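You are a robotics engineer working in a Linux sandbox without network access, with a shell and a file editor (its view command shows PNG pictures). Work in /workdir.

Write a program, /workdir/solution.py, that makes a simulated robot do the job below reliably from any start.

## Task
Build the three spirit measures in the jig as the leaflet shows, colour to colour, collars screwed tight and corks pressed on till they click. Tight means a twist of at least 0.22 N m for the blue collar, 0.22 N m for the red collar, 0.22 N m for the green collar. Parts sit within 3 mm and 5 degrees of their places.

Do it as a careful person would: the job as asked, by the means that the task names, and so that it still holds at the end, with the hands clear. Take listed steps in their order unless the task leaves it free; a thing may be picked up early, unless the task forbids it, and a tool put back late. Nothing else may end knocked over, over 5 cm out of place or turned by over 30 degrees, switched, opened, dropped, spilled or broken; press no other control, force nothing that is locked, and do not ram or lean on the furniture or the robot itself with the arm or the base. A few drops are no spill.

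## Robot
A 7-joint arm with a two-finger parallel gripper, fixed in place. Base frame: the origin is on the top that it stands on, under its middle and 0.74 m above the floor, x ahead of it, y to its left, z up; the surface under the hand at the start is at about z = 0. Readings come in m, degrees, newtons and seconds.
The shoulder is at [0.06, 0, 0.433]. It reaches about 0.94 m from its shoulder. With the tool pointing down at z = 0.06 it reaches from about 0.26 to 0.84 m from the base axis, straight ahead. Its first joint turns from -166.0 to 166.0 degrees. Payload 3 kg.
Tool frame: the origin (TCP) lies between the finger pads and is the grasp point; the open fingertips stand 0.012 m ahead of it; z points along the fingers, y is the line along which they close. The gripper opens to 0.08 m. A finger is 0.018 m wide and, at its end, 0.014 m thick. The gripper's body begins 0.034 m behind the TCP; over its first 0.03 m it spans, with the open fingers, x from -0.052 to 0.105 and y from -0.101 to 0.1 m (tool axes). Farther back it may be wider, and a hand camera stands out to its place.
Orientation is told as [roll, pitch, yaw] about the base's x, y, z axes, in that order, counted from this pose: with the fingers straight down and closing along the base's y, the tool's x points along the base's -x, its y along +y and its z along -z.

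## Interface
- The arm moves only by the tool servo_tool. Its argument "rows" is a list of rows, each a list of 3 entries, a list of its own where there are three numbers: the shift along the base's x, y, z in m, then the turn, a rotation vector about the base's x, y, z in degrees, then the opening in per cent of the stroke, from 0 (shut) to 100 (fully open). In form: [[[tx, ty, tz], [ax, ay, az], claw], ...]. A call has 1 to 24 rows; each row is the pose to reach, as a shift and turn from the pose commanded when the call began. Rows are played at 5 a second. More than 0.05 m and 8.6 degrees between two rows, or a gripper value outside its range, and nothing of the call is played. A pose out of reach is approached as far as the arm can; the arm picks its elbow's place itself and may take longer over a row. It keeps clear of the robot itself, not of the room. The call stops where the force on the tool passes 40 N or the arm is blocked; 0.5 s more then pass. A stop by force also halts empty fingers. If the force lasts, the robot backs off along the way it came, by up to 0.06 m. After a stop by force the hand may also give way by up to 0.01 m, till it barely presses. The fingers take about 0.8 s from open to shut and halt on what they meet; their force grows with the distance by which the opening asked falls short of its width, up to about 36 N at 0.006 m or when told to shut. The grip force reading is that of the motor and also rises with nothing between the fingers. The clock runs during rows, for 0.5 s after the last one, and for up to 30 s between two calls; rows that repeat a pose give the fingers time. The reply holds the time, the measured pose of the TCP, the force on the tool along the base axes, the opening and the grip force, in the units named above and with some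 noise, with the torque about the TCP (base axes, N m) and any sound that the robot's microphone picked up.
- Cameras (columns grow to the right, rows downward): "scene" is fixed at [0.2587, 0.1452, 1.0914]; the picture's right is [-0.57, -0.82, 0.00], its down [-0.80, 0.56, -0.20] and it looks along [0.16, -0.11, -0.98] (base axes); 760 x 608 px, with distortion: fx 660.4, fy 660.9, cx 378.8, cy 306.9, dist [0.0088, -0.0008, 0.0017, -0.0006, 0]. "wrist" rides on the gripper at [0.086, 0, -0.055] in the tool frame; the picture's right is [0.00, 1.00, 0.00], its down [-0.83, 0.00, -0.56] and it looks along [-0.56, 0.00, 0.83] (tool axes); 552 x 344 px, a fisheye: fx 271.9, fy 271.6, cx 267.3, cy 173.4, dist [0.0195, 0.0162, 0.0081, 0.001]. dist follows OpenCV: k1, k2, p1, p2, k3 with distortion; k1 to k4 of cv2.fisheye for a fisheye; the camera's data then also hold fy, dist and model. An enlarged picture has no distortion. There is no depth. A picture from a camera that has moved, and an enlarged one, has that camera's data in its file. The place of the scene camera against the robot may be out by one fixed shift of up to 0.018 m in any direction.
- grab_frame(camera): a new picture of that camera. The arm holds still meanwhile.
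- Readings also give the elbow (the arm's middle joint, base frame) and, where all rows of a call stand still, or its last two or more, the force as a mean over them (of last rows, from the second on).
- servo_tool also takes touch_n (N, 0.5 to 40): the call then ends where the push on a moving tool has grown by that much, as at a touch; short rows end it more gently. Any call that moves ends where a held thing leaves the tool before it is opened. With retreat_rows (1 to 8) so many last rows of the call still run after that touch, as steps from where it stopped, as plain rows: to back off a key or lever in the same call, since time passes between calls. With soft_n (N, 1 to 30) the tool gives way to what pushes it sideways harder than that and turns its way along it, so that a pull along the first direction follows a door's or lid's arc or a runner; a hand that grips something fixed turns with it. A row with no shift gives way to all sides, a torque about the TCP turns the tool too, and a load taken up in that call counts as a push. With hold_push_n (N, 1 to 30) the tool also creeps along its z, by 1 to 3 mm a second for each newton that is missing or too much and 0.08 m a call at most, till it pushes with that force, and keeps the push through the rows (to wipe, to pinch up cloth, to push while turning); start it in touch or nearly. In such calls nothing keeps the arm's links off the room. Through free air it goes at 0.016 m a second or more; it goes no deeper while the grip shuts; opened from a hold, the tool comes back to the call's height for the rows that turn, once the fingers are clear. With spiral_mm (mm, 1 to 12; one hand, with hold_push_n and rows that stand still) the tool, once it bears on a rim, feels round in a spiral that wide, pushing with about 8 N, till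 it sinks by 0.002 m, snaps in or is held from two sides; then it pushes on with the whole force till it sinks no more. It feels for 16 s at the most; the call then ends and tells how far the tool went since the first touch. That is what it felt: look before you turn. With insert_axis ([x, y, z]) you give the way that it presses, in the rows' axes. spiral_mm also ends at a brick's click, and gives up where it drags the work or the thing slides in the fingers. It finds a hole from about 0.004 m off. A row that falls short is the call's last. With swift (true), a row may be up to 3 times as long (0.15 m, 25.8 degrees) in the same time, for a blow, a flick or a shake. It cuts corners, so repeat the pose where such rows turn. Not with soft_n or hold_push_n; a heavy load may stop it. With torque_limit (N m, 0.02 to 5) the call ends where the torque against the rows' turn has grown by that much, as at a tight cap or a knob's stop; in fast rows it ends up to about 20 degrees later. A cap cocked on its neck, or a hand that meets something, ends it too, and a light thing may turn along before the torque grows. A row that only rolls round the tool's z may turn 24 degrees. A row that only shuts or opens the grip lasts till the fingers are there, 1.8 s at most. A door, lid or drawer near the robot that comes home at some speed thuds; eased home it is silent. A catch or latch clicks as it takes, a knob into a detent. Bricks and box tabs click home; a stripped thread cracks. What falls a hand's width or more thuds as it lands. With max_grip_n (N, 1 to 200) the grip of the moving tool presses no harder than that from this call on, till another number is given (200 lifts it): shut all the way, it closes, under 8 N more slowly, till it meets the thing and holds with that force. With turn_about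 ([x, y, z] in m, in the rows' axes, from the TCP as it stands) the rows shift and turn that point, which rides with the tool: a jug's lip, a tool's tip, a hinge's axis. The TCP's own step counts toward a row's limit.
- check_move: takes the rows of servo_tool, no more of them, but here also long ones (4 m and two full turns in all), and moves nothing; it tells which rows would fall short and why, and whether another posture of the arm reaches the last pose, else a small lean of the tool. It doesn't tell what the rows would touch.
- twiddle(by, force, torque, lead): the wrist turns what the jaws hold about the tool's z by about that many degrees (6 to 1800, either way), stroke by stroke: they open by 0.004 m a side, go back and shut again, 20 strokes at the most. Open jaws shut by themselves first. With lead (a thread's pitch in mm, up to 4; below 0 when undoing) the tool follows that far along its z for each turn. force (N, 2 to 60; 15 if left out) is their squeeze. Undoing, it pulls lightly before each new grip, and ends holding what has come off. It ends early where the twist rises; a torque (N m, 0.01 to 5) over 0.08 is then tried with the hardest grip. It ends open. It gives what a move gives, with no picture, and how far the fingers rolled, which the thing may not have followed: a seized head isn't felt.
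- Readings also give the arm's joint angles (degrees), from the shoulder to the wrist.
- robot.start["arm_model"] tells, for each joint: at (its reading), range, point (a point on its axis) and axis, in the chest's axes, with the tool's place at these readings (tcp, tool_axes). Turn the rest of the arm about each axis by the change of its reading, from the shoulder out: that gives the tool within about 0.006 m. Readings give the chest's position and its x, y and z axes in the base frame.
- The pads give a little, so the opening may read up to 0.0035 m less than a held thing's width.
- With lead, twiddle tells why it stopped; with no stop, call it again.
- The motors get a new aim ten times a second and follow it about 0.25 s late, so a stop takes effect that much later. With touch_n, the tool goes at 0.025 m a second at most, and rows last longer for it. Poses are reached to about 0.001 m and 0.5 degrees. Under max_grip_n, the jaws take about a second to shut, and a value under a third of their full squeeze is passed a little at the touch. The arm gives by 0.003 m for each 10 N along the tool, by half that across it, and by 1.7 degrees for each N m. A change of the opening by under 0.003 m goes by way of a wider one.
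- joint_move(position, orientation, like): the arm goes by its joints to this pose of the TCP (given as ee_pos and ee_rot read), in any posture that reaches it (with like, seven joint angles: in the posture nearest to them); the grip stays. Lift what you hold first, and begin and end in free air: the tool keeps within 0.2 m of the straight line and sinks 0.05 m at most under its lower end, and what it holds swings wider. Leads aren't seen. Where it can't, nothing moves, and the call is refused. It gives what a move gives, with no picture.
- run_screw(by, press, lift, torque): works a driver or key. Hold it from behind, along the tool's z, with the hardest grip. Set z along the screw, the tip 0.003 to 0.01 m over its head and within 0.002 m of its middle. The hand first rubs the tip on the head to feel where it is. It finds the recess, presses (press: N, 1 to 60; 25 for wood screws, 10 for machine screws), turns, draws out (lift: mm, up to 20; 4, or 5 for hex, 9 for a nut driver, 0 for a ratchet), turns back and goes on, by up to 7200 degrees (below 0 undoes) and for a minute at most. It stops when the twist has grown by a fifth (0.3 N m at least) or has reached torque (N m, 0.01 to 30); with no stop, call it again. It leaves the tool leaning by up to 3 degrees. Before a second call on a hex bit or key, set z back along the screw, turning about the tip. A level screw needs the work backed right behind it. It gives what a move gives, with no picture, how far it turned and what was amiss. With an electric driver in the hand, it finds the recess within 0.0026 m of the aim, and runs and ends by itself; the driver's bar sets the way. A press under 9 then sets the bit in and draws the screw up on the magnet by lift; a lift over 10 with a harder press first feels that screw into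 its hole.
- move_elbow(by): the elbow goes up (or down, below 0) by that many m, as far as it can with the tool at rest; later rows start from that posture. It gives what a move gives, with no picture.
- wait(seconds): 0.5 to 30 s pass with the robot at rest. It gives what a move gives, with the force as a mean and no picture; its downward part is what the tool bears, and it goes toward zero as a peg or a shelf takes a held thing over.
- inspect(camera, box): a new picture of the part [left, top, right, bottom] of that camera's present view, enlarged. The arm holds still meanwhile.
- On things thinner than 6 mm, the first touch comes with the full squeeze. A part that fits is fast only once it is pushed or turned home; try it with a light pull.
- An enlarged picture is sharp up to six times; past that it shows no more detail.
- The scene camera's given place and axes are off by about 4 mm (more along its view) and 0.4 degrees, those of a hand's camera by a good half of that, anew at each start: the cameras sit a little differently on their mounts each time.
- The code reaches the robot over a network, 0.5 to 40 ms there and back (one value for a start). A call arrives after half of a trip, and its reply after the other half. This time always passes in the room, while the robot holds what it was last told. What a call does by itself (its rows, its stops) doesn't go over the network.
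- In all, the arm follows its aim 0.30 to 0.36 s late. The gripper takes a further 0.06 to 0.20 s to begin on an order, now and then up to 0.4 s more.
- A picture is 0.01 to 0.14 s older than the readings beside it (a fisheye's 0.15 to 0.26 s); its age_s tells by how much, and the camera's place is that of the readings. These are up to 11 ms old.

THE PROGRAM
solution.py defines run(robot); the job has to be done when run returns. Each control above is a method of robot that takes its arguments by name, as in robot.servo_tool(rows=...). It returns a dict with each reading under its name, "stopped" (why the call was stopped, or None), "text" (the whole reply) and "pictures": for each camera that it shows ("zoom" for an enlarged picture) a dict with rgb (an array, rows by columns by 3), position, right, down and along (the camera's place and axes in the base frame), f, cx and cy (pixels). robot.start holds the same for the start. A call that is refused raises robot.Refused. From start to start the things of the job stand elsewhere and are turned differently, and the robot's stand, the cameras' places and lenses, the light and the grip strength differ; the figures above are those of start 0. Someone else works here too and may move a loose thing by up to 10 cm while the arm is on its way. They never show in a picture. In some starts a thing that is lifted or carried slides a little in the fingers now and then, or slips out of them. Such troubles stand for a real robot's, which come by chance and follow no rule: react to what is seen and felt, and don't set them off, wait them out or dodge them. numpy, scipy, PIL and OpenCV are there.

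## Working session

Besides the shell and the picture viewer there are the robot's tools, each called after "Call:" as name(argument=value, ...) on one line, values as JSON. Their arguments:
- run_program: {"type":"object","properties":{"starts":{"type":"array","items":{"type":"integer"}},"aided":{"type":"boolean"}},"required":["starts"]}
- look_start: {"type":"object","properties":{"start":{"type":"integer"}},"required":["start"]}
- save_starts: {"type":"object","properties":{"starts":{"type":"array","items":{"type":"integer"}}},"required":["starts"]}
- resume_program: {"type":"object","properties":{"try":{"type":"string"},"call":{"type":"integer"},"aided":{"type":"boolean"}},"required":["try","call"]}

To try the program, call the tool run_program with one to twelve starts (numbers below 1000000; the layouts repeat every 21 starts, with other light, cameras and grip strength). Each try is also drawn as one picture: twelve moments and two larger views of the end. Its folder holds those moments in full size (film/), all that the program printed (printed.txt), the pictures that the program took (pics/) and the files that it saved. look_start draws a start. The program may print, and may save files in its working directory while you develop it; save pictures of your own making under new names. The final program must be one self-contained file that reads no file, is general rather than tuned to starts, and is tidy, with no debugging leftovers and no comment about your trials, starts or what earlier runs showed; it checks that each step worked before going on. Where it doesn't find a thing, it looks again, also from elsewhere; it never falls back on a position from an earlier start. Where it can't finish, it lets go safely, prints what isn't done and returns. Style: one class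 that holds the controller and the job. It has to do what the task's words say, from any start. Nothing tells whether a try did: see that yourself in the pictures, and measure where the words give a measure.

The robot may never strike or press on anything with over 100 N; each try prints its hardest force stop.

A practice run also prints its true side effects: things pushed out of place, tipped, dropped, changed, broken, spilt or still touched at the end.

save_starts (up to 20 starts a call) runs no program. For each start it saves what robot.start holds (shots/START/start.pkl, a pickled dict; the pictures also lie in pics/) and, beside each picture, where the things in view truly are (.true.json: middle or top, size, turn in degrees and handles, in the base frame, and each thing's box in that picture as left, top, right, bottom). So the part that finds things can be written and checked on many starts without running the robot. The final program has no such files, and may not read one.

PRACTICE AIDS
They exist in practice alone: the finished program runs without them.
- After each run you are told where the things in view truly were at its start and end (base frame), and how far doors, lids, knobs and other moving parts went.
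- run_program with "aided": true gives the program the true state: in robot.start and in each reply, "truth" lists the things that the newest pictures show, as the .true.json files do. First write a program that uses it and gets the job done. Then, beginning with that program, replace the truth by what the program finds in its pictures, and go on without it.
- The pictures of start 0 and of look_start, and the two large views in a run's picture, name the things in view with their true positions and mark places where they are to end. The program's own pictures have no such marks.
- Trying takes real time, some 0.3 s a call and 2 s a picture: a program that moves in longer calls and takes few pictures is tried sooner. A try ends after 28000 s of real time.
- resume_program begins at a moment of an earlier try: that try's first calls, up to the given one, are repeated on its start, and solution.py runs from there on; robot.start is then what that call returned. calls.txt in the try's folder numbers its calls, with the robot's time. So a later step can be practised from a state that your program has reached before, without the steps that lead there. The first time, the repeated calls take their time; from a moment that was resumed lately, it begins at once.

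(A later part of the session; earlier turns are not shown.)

View /tmp/a.png

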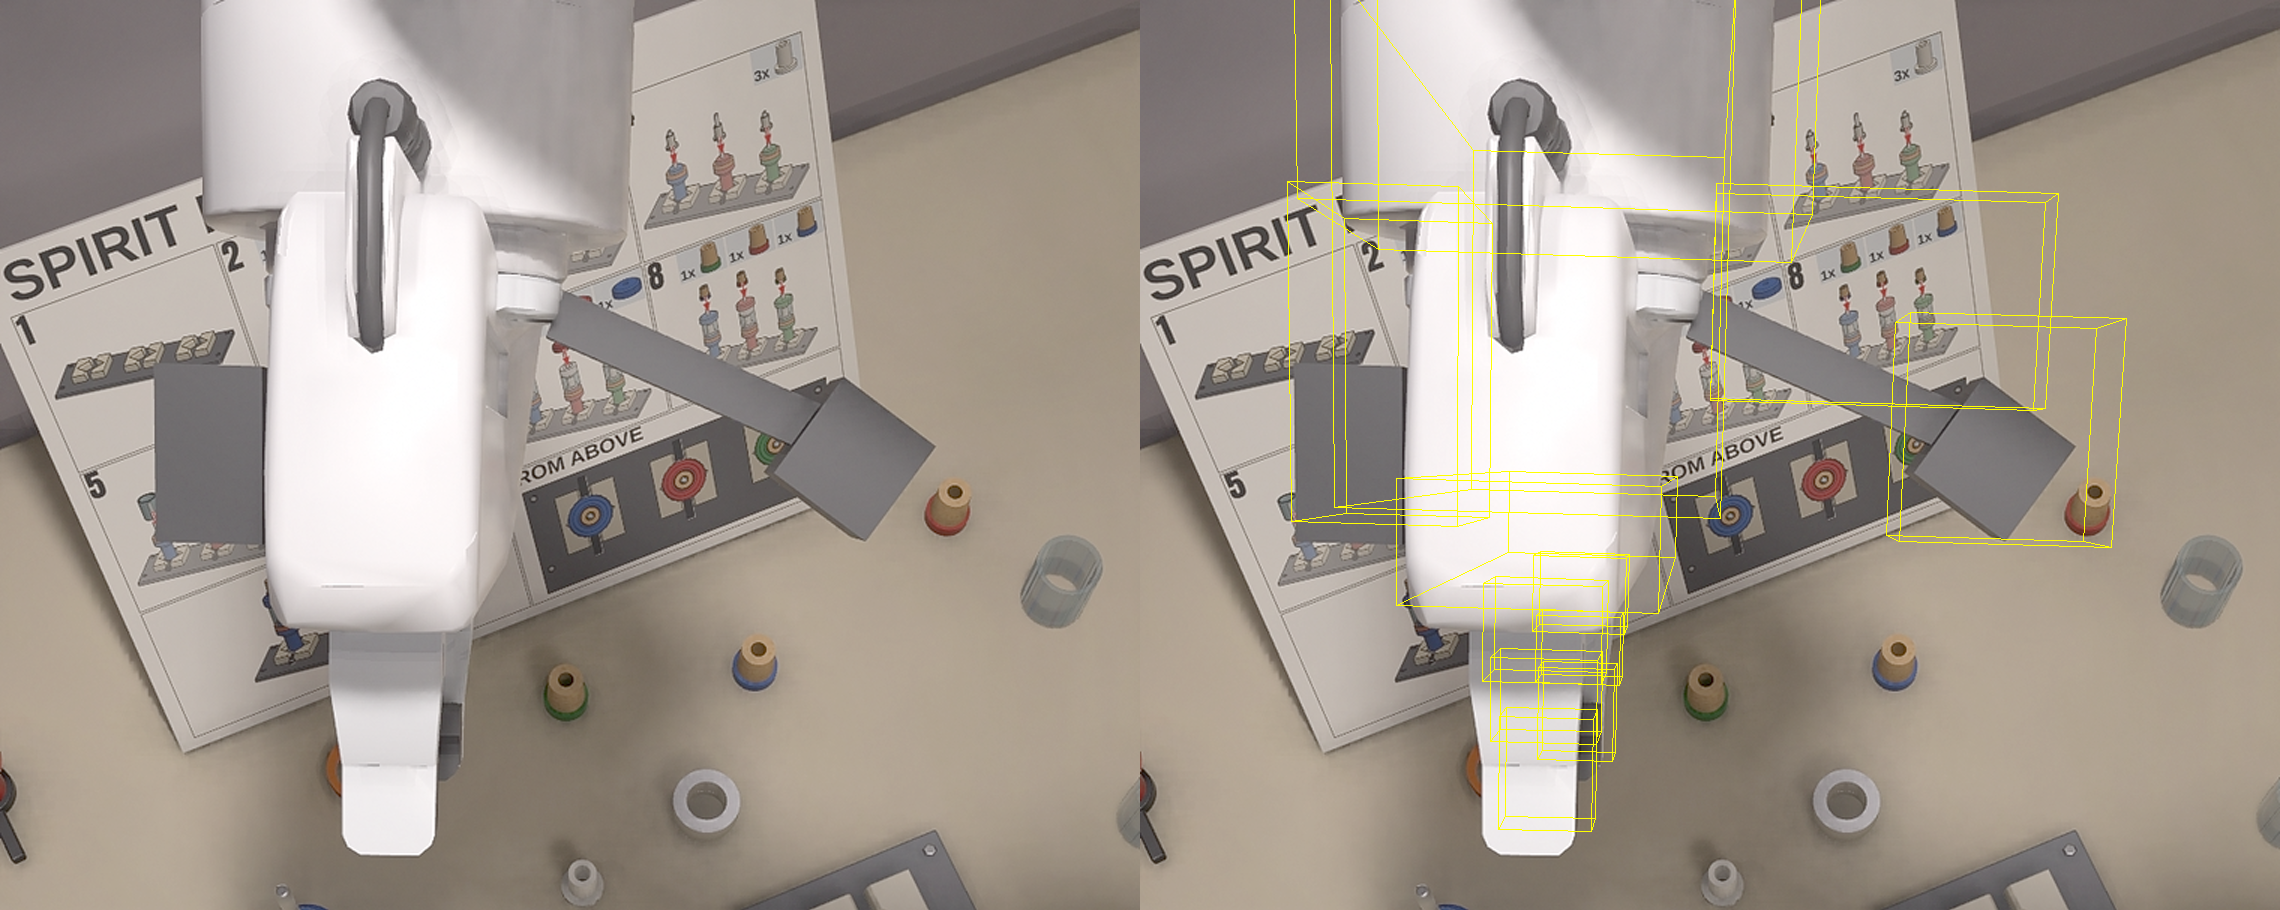

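View /tmp/b.png

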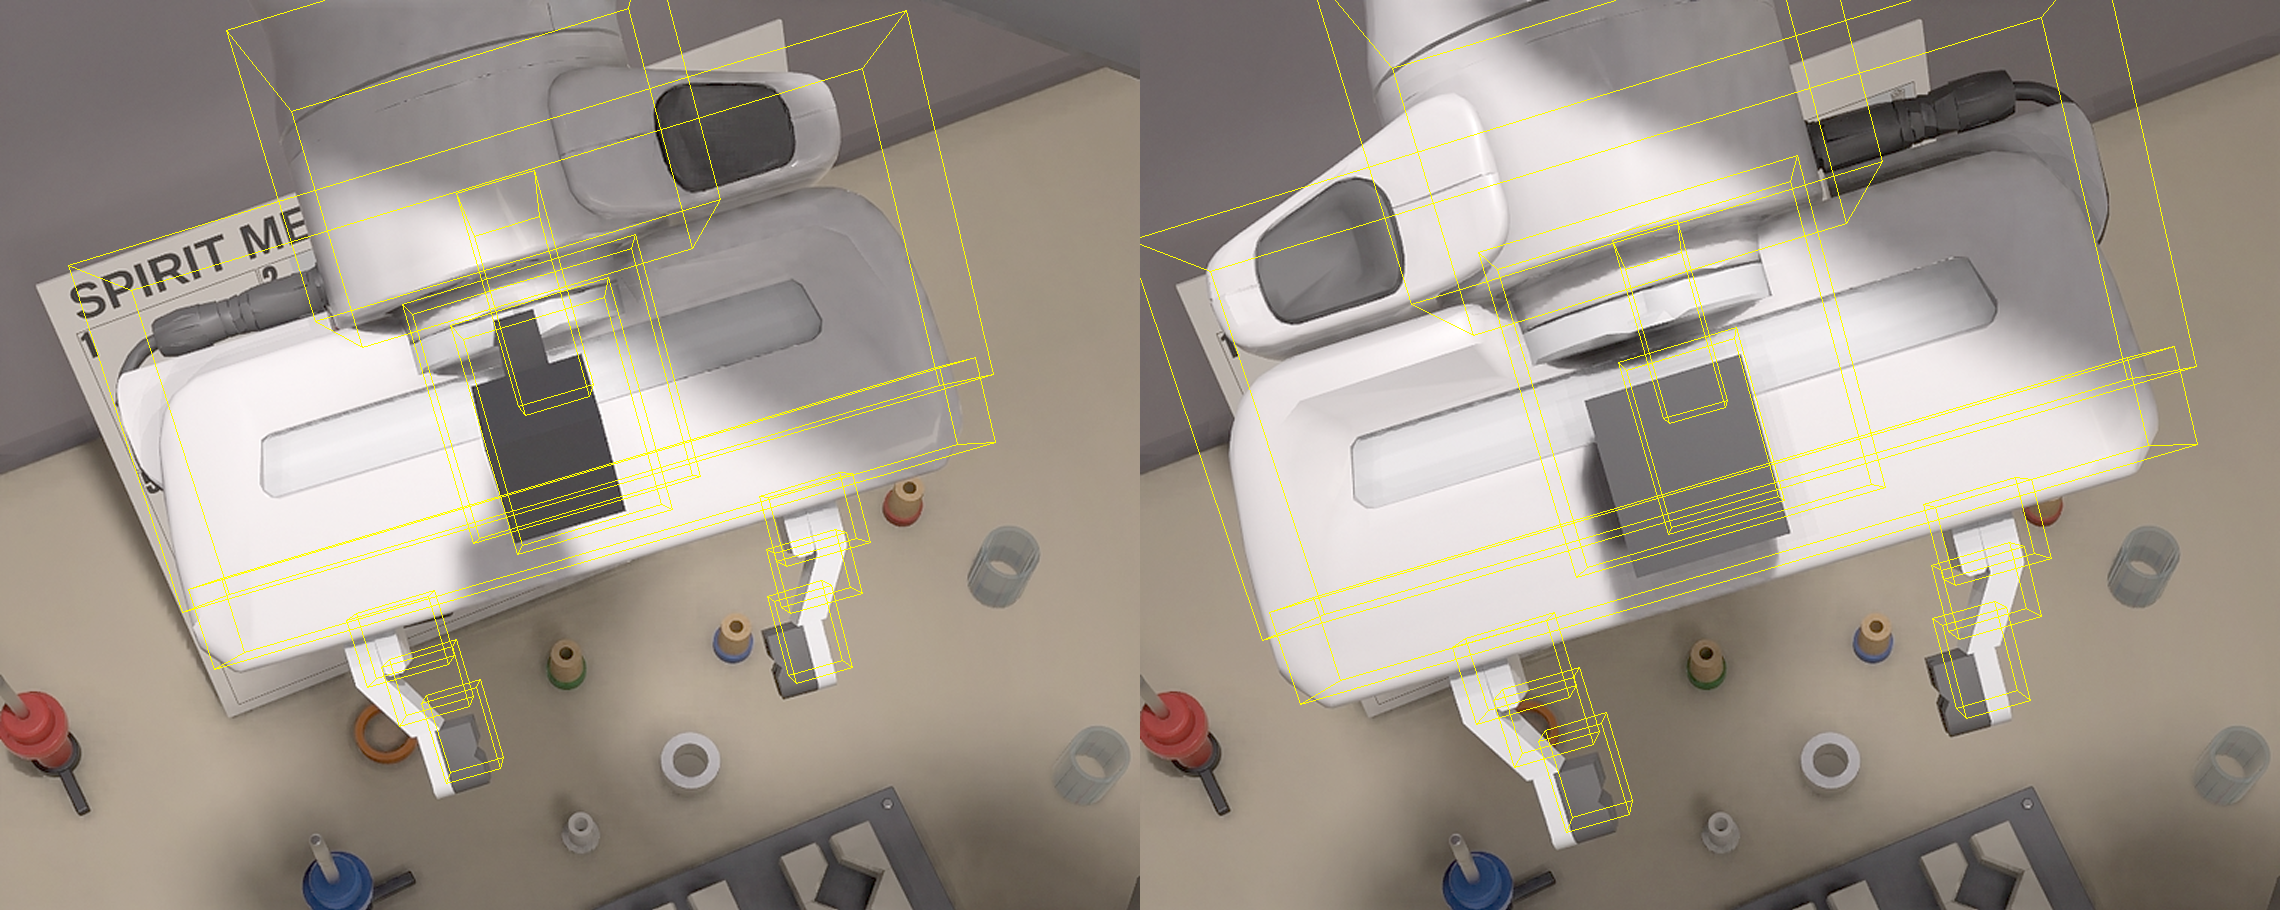

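```bash
cd /workdir/dev && wc -l src/* && cat src/10_geometry* src/20_arm*
```

```text
  217 src/10_geometry.py
   73 src/20_arm.py
  236 src/30_vision.py
  197 src/40_parts.py
   13 src/45_consts.py
  199 src/50_motion.py
  190 src/60_looking.py
  340 src/70_job.py
 1465 total
"""Builds three spirit measures in their jig, in the order of the leaflet.

Lengths are in metres and angles in degrees; the tables of shapes are in millimetres.
"""

from types import SimpleNamespace as Record

import cv2
import numpy as np
from scipy.ndimage import maximum_filter
from scipy.optimize import least_squares
from scipy.sparse.csgraph import shortest_path
from scipy.spatial import cKDTree
from scipy.spatial.transform import Rotation

MM = 1e-3
X, Y, Z = 0, 1, 2
UP = np.array([0.0, 0.0, 1.0])
ORIGIN = np.zeros(3)
UPRIGHT = np.eye(3)
FINGERS_DOWN = np.diag([-1.0, 1.0, -1.0])


# ---------------------------------------------------------------- geometry

def unit(v):
    return v / (np.linalg.norm(v, axis=-1, keepdims=True) + 1e-12)


def turn(vector):
    return Rotation.from_rotvec(vector, degrees=True).as_matrix()


def turn_between(start, end):
    return Rotation.from_matrix(end @ start.T).as_rotvec(degrees=True)


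def spin(axis, degrees):
    """Rotations about one coordinate axis, for one angle or an array of them."""
    angle = np.radians(degrees)
    i, j = (axis + 1) % 3, (axis + 2) % 3
    R = np.zeros(np.shape(angle) + (3, 3))
    R[..., axis, axis] = 1
    R[..., i, i] = R[..., j, j] = np.cos(angle)
    R[..., j, i] = np.sin(angle)
    R[..., i, j] = -np.sin(angle)
    return R


def heading(direction):
    return np.degrees(np.arctan2(direction[Y], direction[X]))


def lean(R):
    return np.degrees(np.arccos(np.clip(R[Z, Z], -1, 1)))


def tool_axes(yaw, tilt=0):
    """Fingers down and closing level; a positive tilt raises the camera's side."""
    return spin(Z, yaw) @ spin(Y, tilt) @ FINGERS_DOWN


def aligning(start, end):
    """The smallest rotation that takes one direction to another."""
    axis = np.cross(start, end)
    return turn(unit(axis) * np.degrees(np.arctan2(np.linalg.norm(axis), start @ end)))


def directions(step):
    """Directions spread evenly over the sphere, about step apart."""
    count = int(4 * np.pi / np.radians(step) ** 2)
    z, around = np.linspace(1, -1, 2 * count + 1)[1::2], np.arange(count) * np.pi * (3 - np.sqrt(5))
    return np.column_stack([np.sqrt(1 - z * z) * np.cos(around), np.sqrt(1 - z * z) * np.sin(around), z])


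def steps_within(reach, step):
    return np.arange(-int(reach / step), int(reach / step) + 1) * step


def table_grid(xs, ys, z=0.0):
    return np.stack(np.broadcast_arrays(xs[:, None], ys[None, :], z), -1)


def level_distance(a, b):
    return np.linalg.norm((a - b)[..., :Z], axis=-1)


def gap_to_boxes(points, boxes):
    """Signed distance from each point to the nearest of some axis-aligned boxes."""
    gap = np.full(points.shape[:-1], np.inf)
    for low, high in boxes:
        d = np.maximum(low - points, points - high)
        gap = np.minimum(gap, np.linalg.norm(np.maximum(d, 0), axis=-1) + np.minimum(d.max(-1), 0))
    return gap


def behind_boxes(points, eye, boxes):
    hidden = np.zeros(points.shape[:-1], bool)
    inverse = 1 / (eye - points + 1e-12)
    for low, high in boxes:
        a, b = (low - points) * inverse, (high - points) * inverse
        enter, leave = np.minimum(a, b).max(-1), np.maximum(a, b).min(-1)
        hidden |= (enter < leave) & (leave > 0) & (enter < 1)
    return hidden


def box_edges(box):
    for axis in range(3):
        a, b = (axis + 1) % 3, (axis + 2) % 3
        for i, j in np.ndindex(2, 2):
            edge = box.copy()
            edge[:, a], edge[:, b] = box[i, a], box[j, b]
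            yield edge


def along_line(start, end, spacing):
    count = int(np.linalg.norm(end - start) / spacing) + 2
    return np.linspace(start, end, count)


def circle(radius, z, spacing):
    a = np.linspace(0, 2 * np.pi, int(2 * np.pi * radius / spacing) + 4, endpoint=False)
    return np.column_stack([radius * np.cos(a), radius * np.sin(a), np.full_like(a, z)])


# ---------------------------------------------------------------- shapes

def make_shape(profile=None, boxes=(), marks=(), clear=False, edged=True):
    """A solid: a (radius, height) profile turned about z, boxes, and lines printed on it."""
    shape = Record(profile=None, boxes=[np.array(box, float) * MM for box in boxes], clear=clear)
    edges = [edge for box in shape.boxes for edge in box_edges(box)]
    shape.lines = (edges if edged else []) + [np.array(mark, float) * MM for mark in marks]
    skin = [along_line(*edge, 12 * MM) for edge in edges]
    if profile is not None:
        shape.profile = np.array(profile, float) * MM
        shape.radius, shape.height = shape.profile.max(axis=0)
        section = np.zeros((1800, 260), np.uint8)
        cv2.fillPoly(section, [np.round(np.array(profile) * 10 + 10).astype(np.int32)], 1)
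        shape.section = cv2.erode(section, np.ones((5, 5), np.uint8)).astype(bool)
        for start, end in zip(shape.profile[1:-1], shape.profile[2:]):
            skin += [circle(r, z, 7 * MM) for r, z in along_line(start, end, 10 * MM)[:-1]]
    shape.skin = np.vstack(skin)
    return shape


def body_shape(top):
    profile = [(0, 0), (15, 0), (15, 8.7), (11.4, 8.7), (11.4, 40), (20, 48.6), (20, 58.1), (14.5, 58.1),
               (14.5, 71.2), (12.55, 74.2), (3.8, 74.2), (3.8, top - 1.3), (2.4, top), (0, top)]
    return make_shape(profile, [[(15, -3.8, 0), (43.8, 3.8, 6.9)], [(-43.8, -3.8, 0), (-15, 3.8, 6.9)]])


def jig_shape():
    boxes, marks = [[(-64, -151.7, 0), (49.5, 151.7, 8)]], []
    for y in SOCKET_Y.values():
        boxes.append([(-32, y - 29, 8), (32, y + 29, 21.9)])
        label = [(-61.2, y - 42.5, 8), (-48, y - 42.5, 8), (-48, y + 42.5, 8), (-61.2, y + 42.5, 8)]
        marks += zip(label, label[1:])
    return make_shape(None, boxes, marks)


def hand_boxes(width):
    """The gripper in the tool frame: its housing with the camera, and the fingers."""
    housing = [[(-22, -101, -55), (22, 101, -34)], [(-32, -102, -135), (32, 102, -50)],
               [(-53, -32, -110), (-20, 32, -45)], [(70, -16, -90), (114, 16, -44)],
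               [(30, -8, -115), (100, 8, -72)], [(-48, -48, -170), (48, 48, -105)]]
    half = width / MM / 2
    fingers = []
    for inner, outer, back, front, depth in ((0, 15, -10, 12, 9), (3, 22, -22, -6, 10), (5, 27, -36, -18, 11)):
        fingers.append([(-depth, half + inner, back), (depth, half + outer, front)])
        fingers.append([(-depth, -half - outer, back), (depth, -half - inner, front)])
    return np.array(housing + fingers) * MM


def changed(record, **fields):
    return Record(**{**vars(record), **fields})


def by_cost(options):
    return sorted(options, key=lambda option: option.cost)


def placed(shape, p, R, **more):
    return Record(shape=shape, p=np.array(p, float), R=R, **more)


def skin_of(thing):
    return thing.shape.skin @ thing.R.T + thing.p


def gap_to(points, fixture):
    return gap_to_boxes((points - fixture.p) @ fixture.R, fixture.shape.boxes)


SOCKET_Y = {"blue": 95, "red": 0, "green": -95}
JIG = jig_shape()
JIG_FLOOR, JIG_TOP = 8 * MM, 22 * MM
SHAPES = {
    "body": body_shape(149.2),
    "seal": make_shape([(15.05, 0), (19.6, 0), (19.6, 7.3), (15.05, 7.3)]),
    "plunger": make_shape([(4.5, 0), (11.5, 0), (11.5, 3.9), (7.5, 3.9), (7.5, 25.9), (4.5, 25.9)]),
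    "tube": make_shape([(15.15, 0), (18, 0), (18, 44), (15.15, 44)], clear=True),
    "spacer": make_shape([(11, 0), (14.85, 0), (14.85, 6), (18, 6), (18, 21), (11, 21)]),
    "collar": make_shape([(4.4, 0), (21.9, 0), (21.9, 11.1), (17, 14), (4.4, 14)]),
    "cork": make_shape([(4.4, 0), (12.5, 0), (12.5, 8), (10.5, 8), (9.2, 30), (4.4, 30)]),
}
TALL_BODY = body_shape(164.2)
BODY_WITHOUT_BAR = make_shape(SHAPES["body"].profile / MM)
SHEET = [(3, -210, 0), (3, 210, 0), (300, 210, 0), (300, -210, 0)]
LEAFLET = make_shape(None, [[(0, -212, -180), (302, 212, 0)]], zip(SHEET, SHEET[1:] + SHEET[:1]), edged=False)
LEAFLET_SLOPE = 61.5
ROBOT_STAND = make_shape(None, [[(-200, -135, 0), (150, 210, 102)], [(-100, -95, 100), (135, 95, 200)],
                                [(-5, -65, 200), (125, 65, 480)], [(-200, 130, 100), (-120, 210, 1500)]])
WALLS = make_shape(None, [[(470, -900, 0), (900, 900, 1500)], [(-500, 630, 0), (900, 900, 1500)],
                          [(-500, -900, 0), (900, -630, 1500)]])
UNSEEN_PARTS = make_shape(None, [[(-300, -630, 0), (470, 630, 170)], [(330, -300, 0), (470, 300, 280)]])


# ---------------------------------------------------------------- the arm

SHOULDER = np.array([0.06, 0.0, 0.433])
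UPPER_ARM = np.array([0.0825, 0.0, 0.316])
FOREARM = np.array([-0.0825, 0.0, 0.384])
WRIST_OFFSET, TOOL_LENGTH = 0.088, 0.207
JOINT_LOW = np.array([-160, -95, -160, 46, -160, -29, -203])
JOINT_HIGH = np.array([160, 95, 160, 171, 160, 175, 113])
ROLLS = np.arange(JOINT_LOW[6], JOINT_HIGH[6], 3.0)
LINK_RADII = np.array([0.085, 0.07, 0.07, 0.07, 0.065, 0.065, 0.06])


def arm_pose(q):
    """TCP position, tool axes and the centres of spheres round the links, for rows of joint angles."""
    upper = spin(Z, q[:, 0]) @ spin(Y, q[:, 1]) @ spin(Z, q[:, 2])
    fore = upper @ spin(Y, q[:, 3])
    hand = fore @ spin(Z, q[:, 4]) @ spin(Y, q[:, 5])
    elbow = SHOULDER + upper @ UPPER_ARM
    wrist = elbow + fore @ FOREARM
    flange = wrist - WRIST_OFFSET * hand[:, :, X]
    links = [elbow + share * (wrist - elbow) for share in (0, 0.3, 0.55, 0.8)]
    links += [wrist + 0.06 * hand[:, :, Y], wrist - 0.06 * hand[:, :, Y], flange]
    return flange + TOOL_LENGTH * hand[:, :, Z], hand @ spin(Z, q[:, 6]), np.stack(links, 1)


def strain(q):
    """How awkward postures are; infinite where they don't exist, leave the joints' range or fold onto the shoulder."""
    folding = 10 * np.sin(np.radians(q[..., 2:3])) ** 2 * np.eye(7)[3]
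    room = np.minimum(q - JOINT_LOW, JOINT_HIGH - folding - q) / [15, 15, 15, 10, 15, 12, 20]
    cost = (np.maximum(1 - room, 0) ** 2).sum(-1) + (q[..., 2] / 70) ** 2 + 0.3 * np.sin(np.radians(q[..., 4] / 2)) ** 2
    return np.where((room >= 0).all(-1), cost, np.inf)


def postures(p, R):
    """Joint angles for a tool pose: one row for each roll of the last joint and each bend of the wrist."""
    roll, bend = np.tile(ROLLS, 2), np.repeat([1, -1], len(ROLLS))
    hand = R @ spin(Z, -roll)
    reach = p - TOOL_LENGTH * R[:, Z] + WRIST_OFFSET * hand[:, :, X] - SHOULDER
    a, b = np.linalg.norm(UPPER_ARM), np.linalg.norm(FOREARM)
    with np.errstate(invalid="ignore"):
        q4 = np.arccos(((reach ** 2).sum(1) - a * a - b * b) / (2 * a * b))
        q4 = np.degrees(q4 + np.arcsin(UPPER_ARM[X] / a) - np.arcsin(FOREARM[X] / b))
        in_fore = spin(Y, -q4) @ UPPER_ARM + FOREARM
        in_hand = np.einsum("nij,ni->nj", hand, reach)
        q6 = bend * np.arccos(in_fore[:, Z] / np.hypot(in_hand[:, X], in_hand[:, Z]))
        q6 = (np.degrees(q6 + np.arctan2(-in_hand[:, X], in_hand[:, Z])) + 90) % 360 - 90
    across = np.einsum("nij,nj->ni", spin(Y, q6), in_hand) * np.sign(in_fore[:, :1])
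    q5 = np.degrees(np.arctan2(-across[:, Y], across[:, X]))
    upper = hand @ spin(Y, -q6) @ spin(Z, -q5) @ spin(Y, -q4)
    ways = []
    for side in (1, -1):
        shoulder = [np.arctan2(side * upper[:, Y, Z], side * upper[:, X, Z]),
                    side * np.arccos(np.clip(upper[:, Z, Z], -1, 1)),
                    np.arctan2(side * upper[:, Z, Y], -side * upper[:, Z, X])]
        ways.append(np.column_stack([*np.degrees(shoulder), q4, q5, q6, roll]))
    return np.where((strain(ways[0]) <= strain(ways[1]))[:, None], *ways)


def lifted(q, rise):
    """The posture near q that has the tool higher up, turned as little as the joints allow."""
    (p,), (R,), _ = arm_pose(q[None])

    def misfit(trial):
        (there,), (axes,), _ = arm_pose(trial[None])
        return np.r_[(there - p - rise * UP) / 0.01, turn_between(R, axes) / 5, (trial - q) / 30]

    return least_squares(misfit, np.clip(q, JOINT_LOW, JOINT_HIGH), bounds=(JOINT_LOW, JOINT_HIGH), ftol=0.01).x


def joint_distance(a, b):
    return np.linalg.norm((a - b) * [1, 1, 0.7, 1, 0.7, 0.6, 0.3], axis=-1)
```

```bash
cd /workdir/dev && cat src/30_vision* src/40_parts* src/45_consts*
```

```text
# ---------------------------------------------------------------- pictures

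def texture(rgb):
    """A picture, smoothed too, and as its grain the doubled direction of its edges."""
    rgb = rgb.astype(np.float32)
    smooth = cv2.GaussianBlur(rgb, (0, 0), 0.8)
    tone = np.log(smooth + 30)
    du, dv = (cv2.Sobel(tone, -1, i, 1 - i, scale=1 / 8) for i in (1, 0))
    uu, vv, uv = (cv2.GaussianBlur(m.sum(-1), (0, 0), 1.2) for m in (du * du, dv * dv, du * dv))
    grain = np.dstack([uu - vv, 2 * uv]) / (uu + vv + 0.02 ** 2)[..., None]
    return {"rgb": rgb, "smooth": smooth, "grain": grain, "size": np.array(rgb.shape[1::-1])}


def make_view(picture, hand=None):
    """A picture with its camera; hand is the tool's pose and opening, where the fingers may hide things."""
    return Record(
        **texture(picture["rgb"]), hand=hand, eye=np.array(picture["position"], float),
        axes=np.column_stack([picture[name] for name in ("right", "down", "along")]).astype(float),
        focal=np.array([picture["f"], picture.get("fy", picture["f"])]),
        centre=np.array([picture["cx"], picture["cy"]]), model=picture.get("model"), dist=picture.get("dist"))


def remounted(view, mount):
    """The view with its camera shifted and turned in its own axes."""
    return changed(view, eye=view.eye + view.axes @ mount[:3], axes=view.axes @ turn(mount[3:]))


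def pixel_size(view, point):
    return np.linalg.norm(point - view.eye) / view.focal[X]


def shrunk(view, point, pixel):
    """The view made so coarse that a pixel has the given size at the point."""
    size = np.round(view.size * min(pixel_size(view, point) / pixel, 1)).astype(int)
    scale = size / view.size
    return changed(view, **texture(cv2.resize(view.rgb, size, interpolation=cv2.INTER_AREA)),
                   focal=view.focal * scale, centre=(view.centre + 0.5) * scale - 0.5)


def project(view, points):
    x, y, z = np.moveaxis((points - view.eye) @ view.axes, -1, 0)
    k = view.dist
    if view.model == "fisheye":
        r = np.hypot(x, y) + 1e-12
        angle = np.arctan2(r, z)
        s = angle ** 2
        scale = angle * (1 + s * (k[0] + s * (k[1] + s * (k[2] + s * k[3])))) / r
        a, b = x * scale, y * scale
    else:
        a, b = x / np.maximum(z, 1e-4), y / np.maximum(z, 1e-4)
        if view.model:
            s = np.minimum(a * a + b * b, 4)
            scale = 1 + s * (k[0] + s * (k[1] + s * k[4]))
            a, b = (a * scale + 2 * k[2] * a * b + k[3] * (s + 2 * a * a),
                    b * scale + 2 * k[3] * a * b + k[2] * (s + 2 * b * b))
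    return np.stack([a, b], -1) * view.focal + view.centre


def in_frame(view, uv):
    return np.all((uv > 2) & (uv < view.size - 3), axis=-1)


def sample(image, uv):
    flat = uv.reshape(-1, uv.shape[-2], 2).astype(np.float32)
    values = cv2.remap(image, flat, None, cv2.INTER_LINEAR, borderMode=cv2.BORDER_REPLICATE)
    return values.reshape(uv.shape[:-1] + image.shape[2:])


def behind(thing, points, eye):
    """Which of the points the thing hides from the eye."""
    shape, points, eye = thing.shape, (points - thing.p) @ thing.R, (eye - thing.p) @ thing.R
    hidden = behind_boxes(points, eye, [box + np.array([[0.1], [-0.1]]) * MM for box in shape.boxes])
    if shape.profile is not None and not shape.clear:
        steps = np.cumsum(np.linspace(0.5, 3, 60)) * MM
        rays = points[..., None, :] + unit(eye - points)[..., None, :] * steps[:, None]
        r = np.clip(np.hypot(rays[..., X], rays[..., Y]) * 1e4 + 10.5, 13, 259).astype(int)
        z = np.clip(rays[..., Z] * 1e4 + 10.5, 0, 1799).astype(int)
        hidden |= shape.section[z, r].any(axis=-1)
    return hidden


def in_sight(view, points, others=()):
    seen = in_frame(view, project(view, points))
    if view.hand is not None:
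        p, R, width = view.hand
        boxes = np.delete(hand_boxes(width), [3, 4], axis=0) + np.array([[-1], [1]]) * MM
        seen &= ~behind_boxes((points - p) @ R, (view.eye - p) @ R, boxes)
    for other in others:
        seen &= ~behind(other, points, view.eye)
    return seen


def outline(shape, eye, spacing):
    """Points on the edges and the silhouette of a shape, with their tangents, all in its own frame."""
    lines, points, tangents = list(shape.lines), [], []
    if shape.profile is not None:
        bearing, distance = np.arctan2(eye[Y], eye[X]), np.hypot(eye[X], eye[Y]) + 1e-9
        for (r0, z0), (r1, z1) in zip(shape.profile, np.roll(shape.profile, -1, axis=0)):
            if r0 == 0:
                continue
            points.append(circle(r0, z0, spacing))
            tangents.append(unit(np.cross(UP, points[-1])))
            if z1 - z0 > 2.5 * MM:
                cosine = (r0 + (eye[Z] - z0) * (r1 - r0) / (z1 - z0)) / distance
                for a in bearing + np.array([1, -1]) * np.arccos(cosine) if abs(cosine) < 1 else ():
                    lines.append(np.array([[r * np.cos(a), r * np.sin(a), z] for r, z in ((r0, z0), (r1, z1))]))
    for start, end in lines:
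        marks = along_line(start, end, spacing)
        points.append((marks[1:] + marks[:-1]) / 2)
        tangents.append(np.tile(unit(end - start), (len(marks) - 1, 1)))
    return np.vstack(points), np.vstack(tangents)


def edges_in_view(view, thing, spacing, others=()):
    """The thing's visible edge points in its own frame, their pixels and their normals in the picture."""
    points, tangents = outline(thing.shape, (view.eye - thing.p) @ thing.R, spacing)
    world = points @ thing.R.T + thing.p
    seen = in_sight(view, world, [thing, *others])
    uv = project(view, world[seen])
    along = project(view, world[seen] + tangents[seen] @ thing.R.T * 1e-4) - uv
    return points[seen], uv, unit(along)[:, ::-1] * [1, -1]


def edge_offsets(view, uv, normals, reach):
    """How far along each normal the picture shows an edge, and how surely."""
    offsets = np.arange(-reach - 1, reach + 1.01, 0.5)
    line = uv[:, None] + normals[:, None] * offsets[:, None]
    sideways = normals[:, None, ::-1] * [1, -1]
    tones = sum(sample(view.smooth, line + s * sideways) for s in (-1.5, 0, 1.5)) / 3
    tones /= tones.mean(axis=1, keepdims=True) + 30
    slope = np.linalg.norm(tones[:, 2:] - tones[:, :-2], axis=-1)
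    left, middle, right, offsets = slope[:, :-2], slope[:, 1:-1], slope[:, 2:], offsets[2:-2]
    peaks = (middle >= left) & (middle > right)
    merit = peaks * middle / (middle + 0.06) * np.exp(-0.5 * (offsets / reach) ** 2)
    rows, best = np.arange(len(uv)), merit.argmax(axis=1)
    left, middle, right = left[rows, best], middle[rows, best], right[rows, best]
    found = offsets[best] + 0.25 * np.clip((right - left) / (2 * middle - left - right + 1e-9), -1, 1)
    return found, peaks[rows, best] * middle ** 2 / (middle ** 2 + 0.025 ** 2)


def fit_pose(views, thing, doubt, reach=10, spacing=1.2 * MM, others=()):
    """The thing moved so that its edges lie on those in the views.

    doubt tells how far off each shift and turn (base axes) may be; six more entries free the camera's mount.
    The result's support is the share of its edges that the views show.
    """
    doubt = np.pad(np.array(doubt, float), (0, 12 - len(doubt)))
    free = np.flatnonzero(doubt)

    def posed(x):
        x = x * doubt
        return changed(thing, p=thing.p + x[:3], R=turn(x[3:6]) @ thing.R, mount=x[6:], support=0.0)

    def pixels(x, seen):
        trial = posed(x)
        return np.concatenate([(project(remounted(view, trial.mount), points @ trial.R.T + trial.p) * normals).sum(1)
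                               for view, points, normals in seen])

    x = np.zeros(12)
    for reach in [*np.geomspace(reach, 2.5, 2 + int(np.log(reach / 2.5) / 0.4)), 2.5]:
        trial, seen, found = posed(x), [], []
        for view in views:
            points, uv, normals = edges_in_view(remounted(view, trial.mount), trial, spacing, others)
            if len(points) > 10:
                seen.append((view, points, normals))
                found.append(edge_offsets(view, uv, normals, reach))
        if not seen:
            return trial
        (gap, weight), now = np.hstack(found), pixels(x, seen)
        J = np.column_stack([(pixels(x + 0.01 * np.eye(12)[i], seen) - now) / 0.01 for i in free])
        step = np.zeros(len(free))
        for _ in range(5):
            w = 0.1 * weight / (1 + ((gap - J @ step) / (0.25 * reach)) ** 2) ** 2
            step = np.linalg.solve(J.T @ (J * w[:, None]) + np.eye(len(free)), J.T @ (w * gap) - x[free])
        x[free] += step
    return changed(posed(x), support=float(np.mean(weight * (np.abs(gap - J @ step) < 1.5))))


def best_shift(views, thing, shifts, spacing, others=()):
    """The thing moved by the shift at which its edges match the grain of the views best."""
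    match = np.zeros(len(shifts))
    for view in views:
        points, _, normals = edges_in_view(view, thing, spacing, others)
        if len(points) >= 12:
            uv = project(view, points @ thing.R.T + thing.p + shifts[:, None])
            expected = np.column_stack([normals[:, 0] ** 2 - normals[:, 1] ** 2, 2 * normals.prod(axis=1)])
            match += ((sample(view.grain, uv) * expected).sum(-1) * in_frame(view, uv)).mean(axis=1) / len(views)
    return changed(thing, p=thing.p + shifts[match.argmax()], match=float(match.max()))


def slide_over_table(view, thing, radius, spacing, others=()):
    steps = steps_within(radius, 2.2 * pixel_size(view, thing.p))
    return best_shift([view], thing, table_grid(steps, steps).reshape(-1, 3), spacing, others)


def without(view, things):
    """The view with the edges of known things wiped from its grain."""
    keep = np.ones(view.size[::-1], np.uint8)
    for thing in things:
        uv = edges_in_view(view, thing, 1.5 * pixel_size(view, thing.p))[1].round().astype(int)
        keep[uv[:, 1], uv[:, 0]] = 0
    return changed(view, grain=view.grain * cv2.erode(keep, np.ones((4, 4), np.uint8))[..., None])


def contrast(rgb):
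    tone = np.log(rgb + 30)
    tone = 2 * tone - tone.mean(-1, keepdims=True)
    return (cv2.GaussianBlur(tone, (0, 0), 0.7) - cv2.GaussianBlur(tone, (0, 0), 6)).astype(np.float32)


def match_jig(view):
    """The pose at which the jig's dark plate, pale blocks and coloured labels best fit the view."""
    step, half = 4 * MM, 0.17
    floor = table_grid(np.arange(-0.3, 0.9, step), np.arange(-0.8, 0.9, step), 0.015)
    plan = contrast(sample(view.rgb, project(view, floor))) * in_sight(view, floor)[..., None].astype(np.float32)
    energy = (plan ** 2).sum(-1)
    around = table_grid(*[np.arange(-half, half + MM, step)] * 2)
    best = Record(match=-1.0)
    for yaw in range(0, 360, 4):
        x, y, _ = np.moveaxis(around @ spin(Z, yaw) / MM, -1, 0)
        paint = np.zeros(x.shape + (3,), np.float32) + (170, 160, 130)
        paint[(x > -64) & (x < 49) & (abs(y) < 150)] = (75, 78, 85)
        for middle, label in zip(SOCKET_Y.values(), ((80, 110, 190), (180, 70, 65), (80, 150, 80))):
            side = abs(y - middle)
            paint[(abs(x) < 32) & (side < 29) & (side > 5) & (abs(x) + side > 22)] = (190, 188, 165)
            paint[(x > -62) & (x < -48) & (side < 42)] = label
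        mask = ((x > -75) & (x < 60) & (abs(y) < 160)).astype(np.float32)
        template = contrast(paint) * mask[..., None]
        spread = np.sqrt(np.maximum(cv2.matchTemplate(energy, mask, cv2.TM_CCORR), 0) + 5)
        match = cv2.matchTemplate(plan, template, cv2.TM_CCORR) / spread / np.linalg.norm(template)
        if match.max() > best.match:
            corner = floor[np.unravel_index(match.argmax(), match.shape)]
            best = placed(JIG, [corner[X] + half, corner[Y] + half, 0], spin(Z, yaw), match=float(match.max()))
    return best


# ---------------------------------------------------------------- the parts

COLOURS = tuple(SOCKET_Y)
LEAFLET_STEPS = [("body", COLOURS), ("seal", COLOURS), ("plunger", COLOURS), ("tube", COLOURS),
                 ("spacer", ("red",)), ("collar", COLOURS), ("cork", COLOURS)]

# In millimetres. grip: the height at which the pads take the part; width: between the pads there;
# centre: the middle of its bulk; seat: its height on the body; lying: how far its axis leans when it has toppled;
# entry: how far over its seat a part with a wide bore begins to fit; proud: how far over its seat it may stop at first;
# paint: rings (radius, height) on it that have one of its tints; badge: rings in the colour of its measure.
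KINDS = {
    "body": Record(grip=118, width=7.6, centre=45, seat=0, lying=(84, 96, 108), entry=15, proud=0,
                   paint=[(17, 58.1), (20, 53)], tints=COLOURS, badge=[(17, 58.1), (20, 53)]),
    "seal": Record(grip=3.6, width=39.2, centre=3.6, seat=59, lying=(90,), entry=16, proud=0,
                   paint=[(17.3, 7.3), (19.6, 3.6)], tints=("orange",), badge=None),
    "plunger": Record(grip=21, width=15, centre=13, seat=74.2, lying=(100,), entry=None, proud=0,
                      paint=[(6, 25.9), (7.5, 15)], tints=("pale",), badge=None),
    "tube": Record(grip=40, width=36, centre=22, seat=67, lying=(90,), entry=8, proud=0,
                   paint=[(16.5, 44)], tints=("pale",), badge=None),
    "spacer": Record(grip=18, width=36, centre=11, seat=104.8, lying=(90,), entry=7, proud=0,
                     paint=[(14.5, 21), (18, 13)], tints=("pale",), badge=None),
    "collar": Record(grip=6, width=43.8, centre=7, seat=111, lying=(90,), entry=None, proud=5,
                     paint=[(12, 14), (12, 0)], tints=COLOURS, badge=[(12, 14), (12, 0)]),
    "cork": Record(grip=19, width=19.8, centre=15, seat=125.5, lying=(98,), entry=None, proud=7,
                   paint=[(6.8, 30), (9.8, 20)], tints=("tan",), badge=[(11.2, 8), (12.4, 8), (12.5, 4)]),
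}
SAME_BOTH_WAYS = ("seal", "tube")
SPACER_RISE = 15 * MM
ASKEW = 0.3

# Log ratios against the table (red over green, blue over yellow): washed out by glare, and at their richest.
TINTS = {"pale": [(-0.03, 0.08), (-0.12, 0.27)], "tan": [(0.1, -0.2), (0.18, -0.35)],
         "orange": [(0.4, -0.42), (0.6, -1.0)], "red": [(0.35, -0.07), (1.3, -0.6)],
         "green": [(-0.22, 0.09), (-0.85, -0.08)], "blue": [(-0.16, 0.45), (-0.65, 1.15)]}
# The directions in which a tint tells for each colour; neither the table nor a cork's tan leans along any of them.
HUES = {"blue": (0.2, 0.7), "red": (0.89, 0.46), "green": (-0.89, -0.46)}


def make_part(kind, colour, p, R, **more):
    shape = TALL_BODY if (kind, colour) == ("body", "red") else SHAPES[kind]
    part = placed(shape, p, R, kind=kind, colour=colour if KINDS[kind].badge else None, sure=True, studied=False)
    return changed(part, **more)


def name_of(part):
    return part.kind, part.colour


def centre_of(part):
    return part.p + part.R[:, Z] * KINDS[part.kind].centre * MM


def turned(part, R):
    """The part with other axes and the same centre."""
    return changed(part, R=R, p=centre_of(part) - R[:, Z] * KINDS[part.kind].centre * MM)


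def held(part, p, R):
    """The part in the frame of a tool at that pose."""
    return changed(part, p=(part.p - p) @ R, R=R.T @ part.R, tries=0)


def squeezed(load):
    """A load as the closing fingers leave it: midway between them and, unless far askew, square to them."""
    axis = load.R[:, Z]
    if abs(axis[Y]) < ASKEW:
        load = turned(load, aligning(axis, unit(axis * [1, 0, 1])) @ load.R)
    return changed(load, p=load.p - centre_of(load) * [0, 1, 0])


def uprightings(load):
    """Tilts and heights at which to let go of a load over the table, best first: nearly upright, with little to fall."""
    corners = np.array([end for box in hand_boxes(FULL_OPENING) for edge in box_edges(box) for end in edge])
    margins = np.where(corners[:, Z] > -25 * MM, 1.5 * MM, 8 * MM)
    poses = []
    for tilt in range(-45, 101, 5):
        R = tool_axes(0, tilt)
        resting = -(skin_of(load) @ R[Z]).min()
        height = max(resting - MM, (margins - corners @ R[Z]).max(), 0.08 + TOOL_LENGTH * R[Z, Z])
        cost = (lean(R @ load.R) / 15) ** 2 + ((height - resting) / 0.01) ** 2
        poses.append(Record(tilt=tilt, height=height, cost=cost / 4))
    return by_cost(poses)


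def sits_on(fit, seat, proud=0.0):
    """Whether a part is on its seat, or no more than proud above it."""
    swing = turn_between(seat.R, fit.R)
    square = fit.kind != "body" or abs((swing[Z] + 90) % 180 - 90) < 5
    level = np.degrees(np.arccos(min(fit.R[:, Z] @ seat.R[:, Z], 1))) < 4
    return square and level and level_distance(fit.p, seat.p) < 2.5 * MM and -3 * MM < (fit.p - seat.p)[Z] < proud + 2.2 * MM


def rest_poses(kind, spot, fallen):
    """The ways in which a part can rest on a level surface, with its centre over the spot."""
    part = placed(BODY_WITHOUT_BAR if kind == "body" else SHAPES[kind], spot, UPRIGHT, kind=kind)
    axes = [UPRIGHT]
    if fallen:
        yaws = range(0, 180 if kind in SAME_BOTH_WAYS else 360, 10 if kind == "body" else 15)
        axes += [spin(Z, yaw) @ spin(Y, tilt) for yaw in yaws for tilt in KINDS[kind].lying]
        axes += [spin(Y, 180)] * (kind not in ("body", *SAME_BOTH_WAYS))
    for R in axes:
        pose = turned(part, R)
        yield changed(pose, p=pose.p + UP * (spot[Z] - skin_of(pose)[:, Z].min()))


def tints_on(view, part, rings, others):
    """The tints, against the table, of the visible points of some rings on the part."""
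    on_part = np.vstack([circle(radius * MM, z * MM, 1.5 * MM) for radius, z in rings]) @ part.R.T + part.p
    on_table = np.vstack([circle(radius, 0, 4 * MM) for radius in (0.035, 0.07)]) + centre_of(part) * [1, 1, 0]
    on_part, on_table = (points[in_sight(view, points, [part, *others])] for points in (on_part, on_table))
    if min(len(on_part), len(on_table)) < 3:
        return np.zeros((1, 2))
    on_part, on_table = (np.log(sample(view.rgb, project(view, points)) + 8) for points in (on_part, on_table))
    red, green, blue = (on_part - np.median(on_table, axis=0)).T
    return np.column_stack([red - green, blue - (red + green) / 2])


def paint_misfit(view, part, others):
    """How far the part's tint in the view is from all those that its kind can have."""
    tint = np.median(tints_on(view, part, KINDS[part.kind].paint, others), axis=0)
    faint, rich = np.array([TINTS[name] for name in KINDS[part.kind].tints]).transpose(1, 0, 2)
    share = np.clip(((tint - faint) * (rich - faint)).sum(1) / ((rich - faint) ** 2).sum(1), 0, 1)
    return np.linalg.norm(tint - faint - share[:, None] * (rich - faint), axis=1).min()


def colour_of(sightings, others):
    """The colour of the measure that a part belongs to, from its poses in some views; None if it goes with any."""
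    badge = KINDS[sightings[0].kind].badge
    if badge is None:
        return None
    tints = np.vstack([tints_on(sighting.view, sighting, badge, others) for sighting in sightings])
    return max(COLOURS, key=lambda colour: np.percentile(tints @ HUES[colour], 85))


def with_bar_found(views, body, others):
    rolls = [changed(body, R=body.R @ spin(Z, roll)) for roll in range(0, 180, 4)]
    return max((best_shift(views, roll, ORIGIN[None], 3 * MM, others) for roll in rolls), key=lambda roll: roll.match)


def recognise(views, spot, radius, others, kinds=KINDS, fallen=False):
    """The resting part that explains best what the views show near a spot."""
    best = Record(score=-np.inf)
    for kind in kinds:
        tall = kind == "body"
        for guess in rest_poses(kind, spot, fallen):
            sightings = []
            for view in views:
                found = slide_over_table(view, guess, radius + 0.015 * tall, 3 * MM, () if fallen else others)
                if found.match > best.score - 0.3:
                    found.match -= 1.5 * max(paint_misfit(view, found, others) - 0.06, 0)
                sightings.append(changed(found, view=view))
            sightings = sorted(sightings, key=lambda sighting: -sighting.match)[:2]
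            discord = np.clip(np.linalg.norm(sightings[0].p - sightings[-1].p) / 0.04 - 0.25, 0, 0.15)
            score = np.mean([sighting.match for sighting in sightings]) - discord + 0.08 * tall
            if score > best.score:
                best = changed(sightings[0], score=score, sightings=sightings)
    part = make_part(best.kind, colour_of(best.sightings, others), best.p, best.R, score=best.score)
    return with_bar_found([best.view], part, others) if best.kind == "body" else part


def search_pose(views, part, spread, reach, others=()):
    """The part at the pose that the views support best, with its axis within spread and its centre within reach."""
    coarse = [without(shrunk(view, part.p, MM), others) for view in views]
    shifts = np.stack(np.meshgrid(*[steps_within(far, 2.2 * MM) for far in reach]), -1).reshape(-1, 3)
    axes = directions(5 if part.kind == "body" else min(13, spread / 3))
    axes = axes[axes @ part.R[:, Z] >= np.cos(np.radians(spread))]
    guesses = [best_shift(coarse, turned(part, aligning(part.R[:, Z], axis) @ part.R), shifts, 4 * MM) for axis in axes]
    guesses = sorted(guesses, key=lambda guess: -guess.match)[:8]
    if part.kind == "body":
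        guesses = [with_bar_found(coarse, guess, others) for guess in guesses[:3]]
    pixels = 3 * MM / pixel_size(views[0], part.p)
    fits = [fit_pose(views, guess, [2 * MM] * 3 + [6] * 3, max(pixels, 6), others=others) for guess in [part, *guesses]]
    best = max(fits, key=lambda fit: fit.support)
    return turned(best, best.R @ spin(Y, 180)) if best.kind in SAME_BOTH_WAYS and best.R[:, Z] @ part.R[:, Z] < 0 else best


def busy_spots(views, floor, fixtures):
    """Points of a grid on the table round which the views show edges of many directions."""
    free = np.all([gap_to(floor, fixture) > 8 * MM for fixture in fixtures], axis=0)
    total, count = 0, 0
    for view in views:
        seen = (in_sight(view, floor, fixtures) & free).astype(np.float32)
        grain = sample(view.grain, project(view, floor)) * seen[..., None]
        straight = np.linalg.norm(cv2.GaussianBlur(grain, (0, 0), 3.5), axis=-1)
        total = total + seen * (cv2.GaussianBlur(np.linalg.norm(grain, axis=-1), (0, 0), 3.5) - straight)
        count = count + seen
    busy = cv2.GaussianBlur(total / np.maximum(count, 1), (0, 0), 2)
    return floor[(busy == maximum_filter(busy, 9)) & (busy > 0.12)] * [1, 1, 0]


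def views_of(spot, views, others):
    """Up to three views that show the surface round a spot, nearest first."""
    ring = spot + circle(0.025, 0.02, 0.02)
    return sorted((view for view in views if in_sight(view, ring, others).mean() > 0.75),
                  key=lambda view: np.linalg.norm(view.eye - spot))[:3]


FULL_OPENING = 0.08
FULL_GRIP, LIGHT_GRIP = 200, 2
CAMERA_PITCH = 29
MOUNT_DOUBT = [3 * MM, 3 * MM, 5 * MM, 0.4, 0.4, 0.4]
SURVEY_AIMS = [(0.18, -0.38), (-0.08, -0.38), (-0.08, -0.13), (0.17, -0.13),
               (0.17, 0.13), (-0.08, 0.13), (-0.08, 0.38), (0.18, 0.38)]
SPOTS_ON_JIG = [(x, y, JIG_FLOOR if x else JIG_TOP) for x in (-0.05, 0, 0.045) for y in np.linspace(-0.14, 0.14, 7)]
GRASP_TILTS = (0, 12, -12, 22, -20, 32, 46, 60)
COLLAR_TORQUE = 0.3
THREAD_PITCH = 1.25
ATTEMPTS = 10
```

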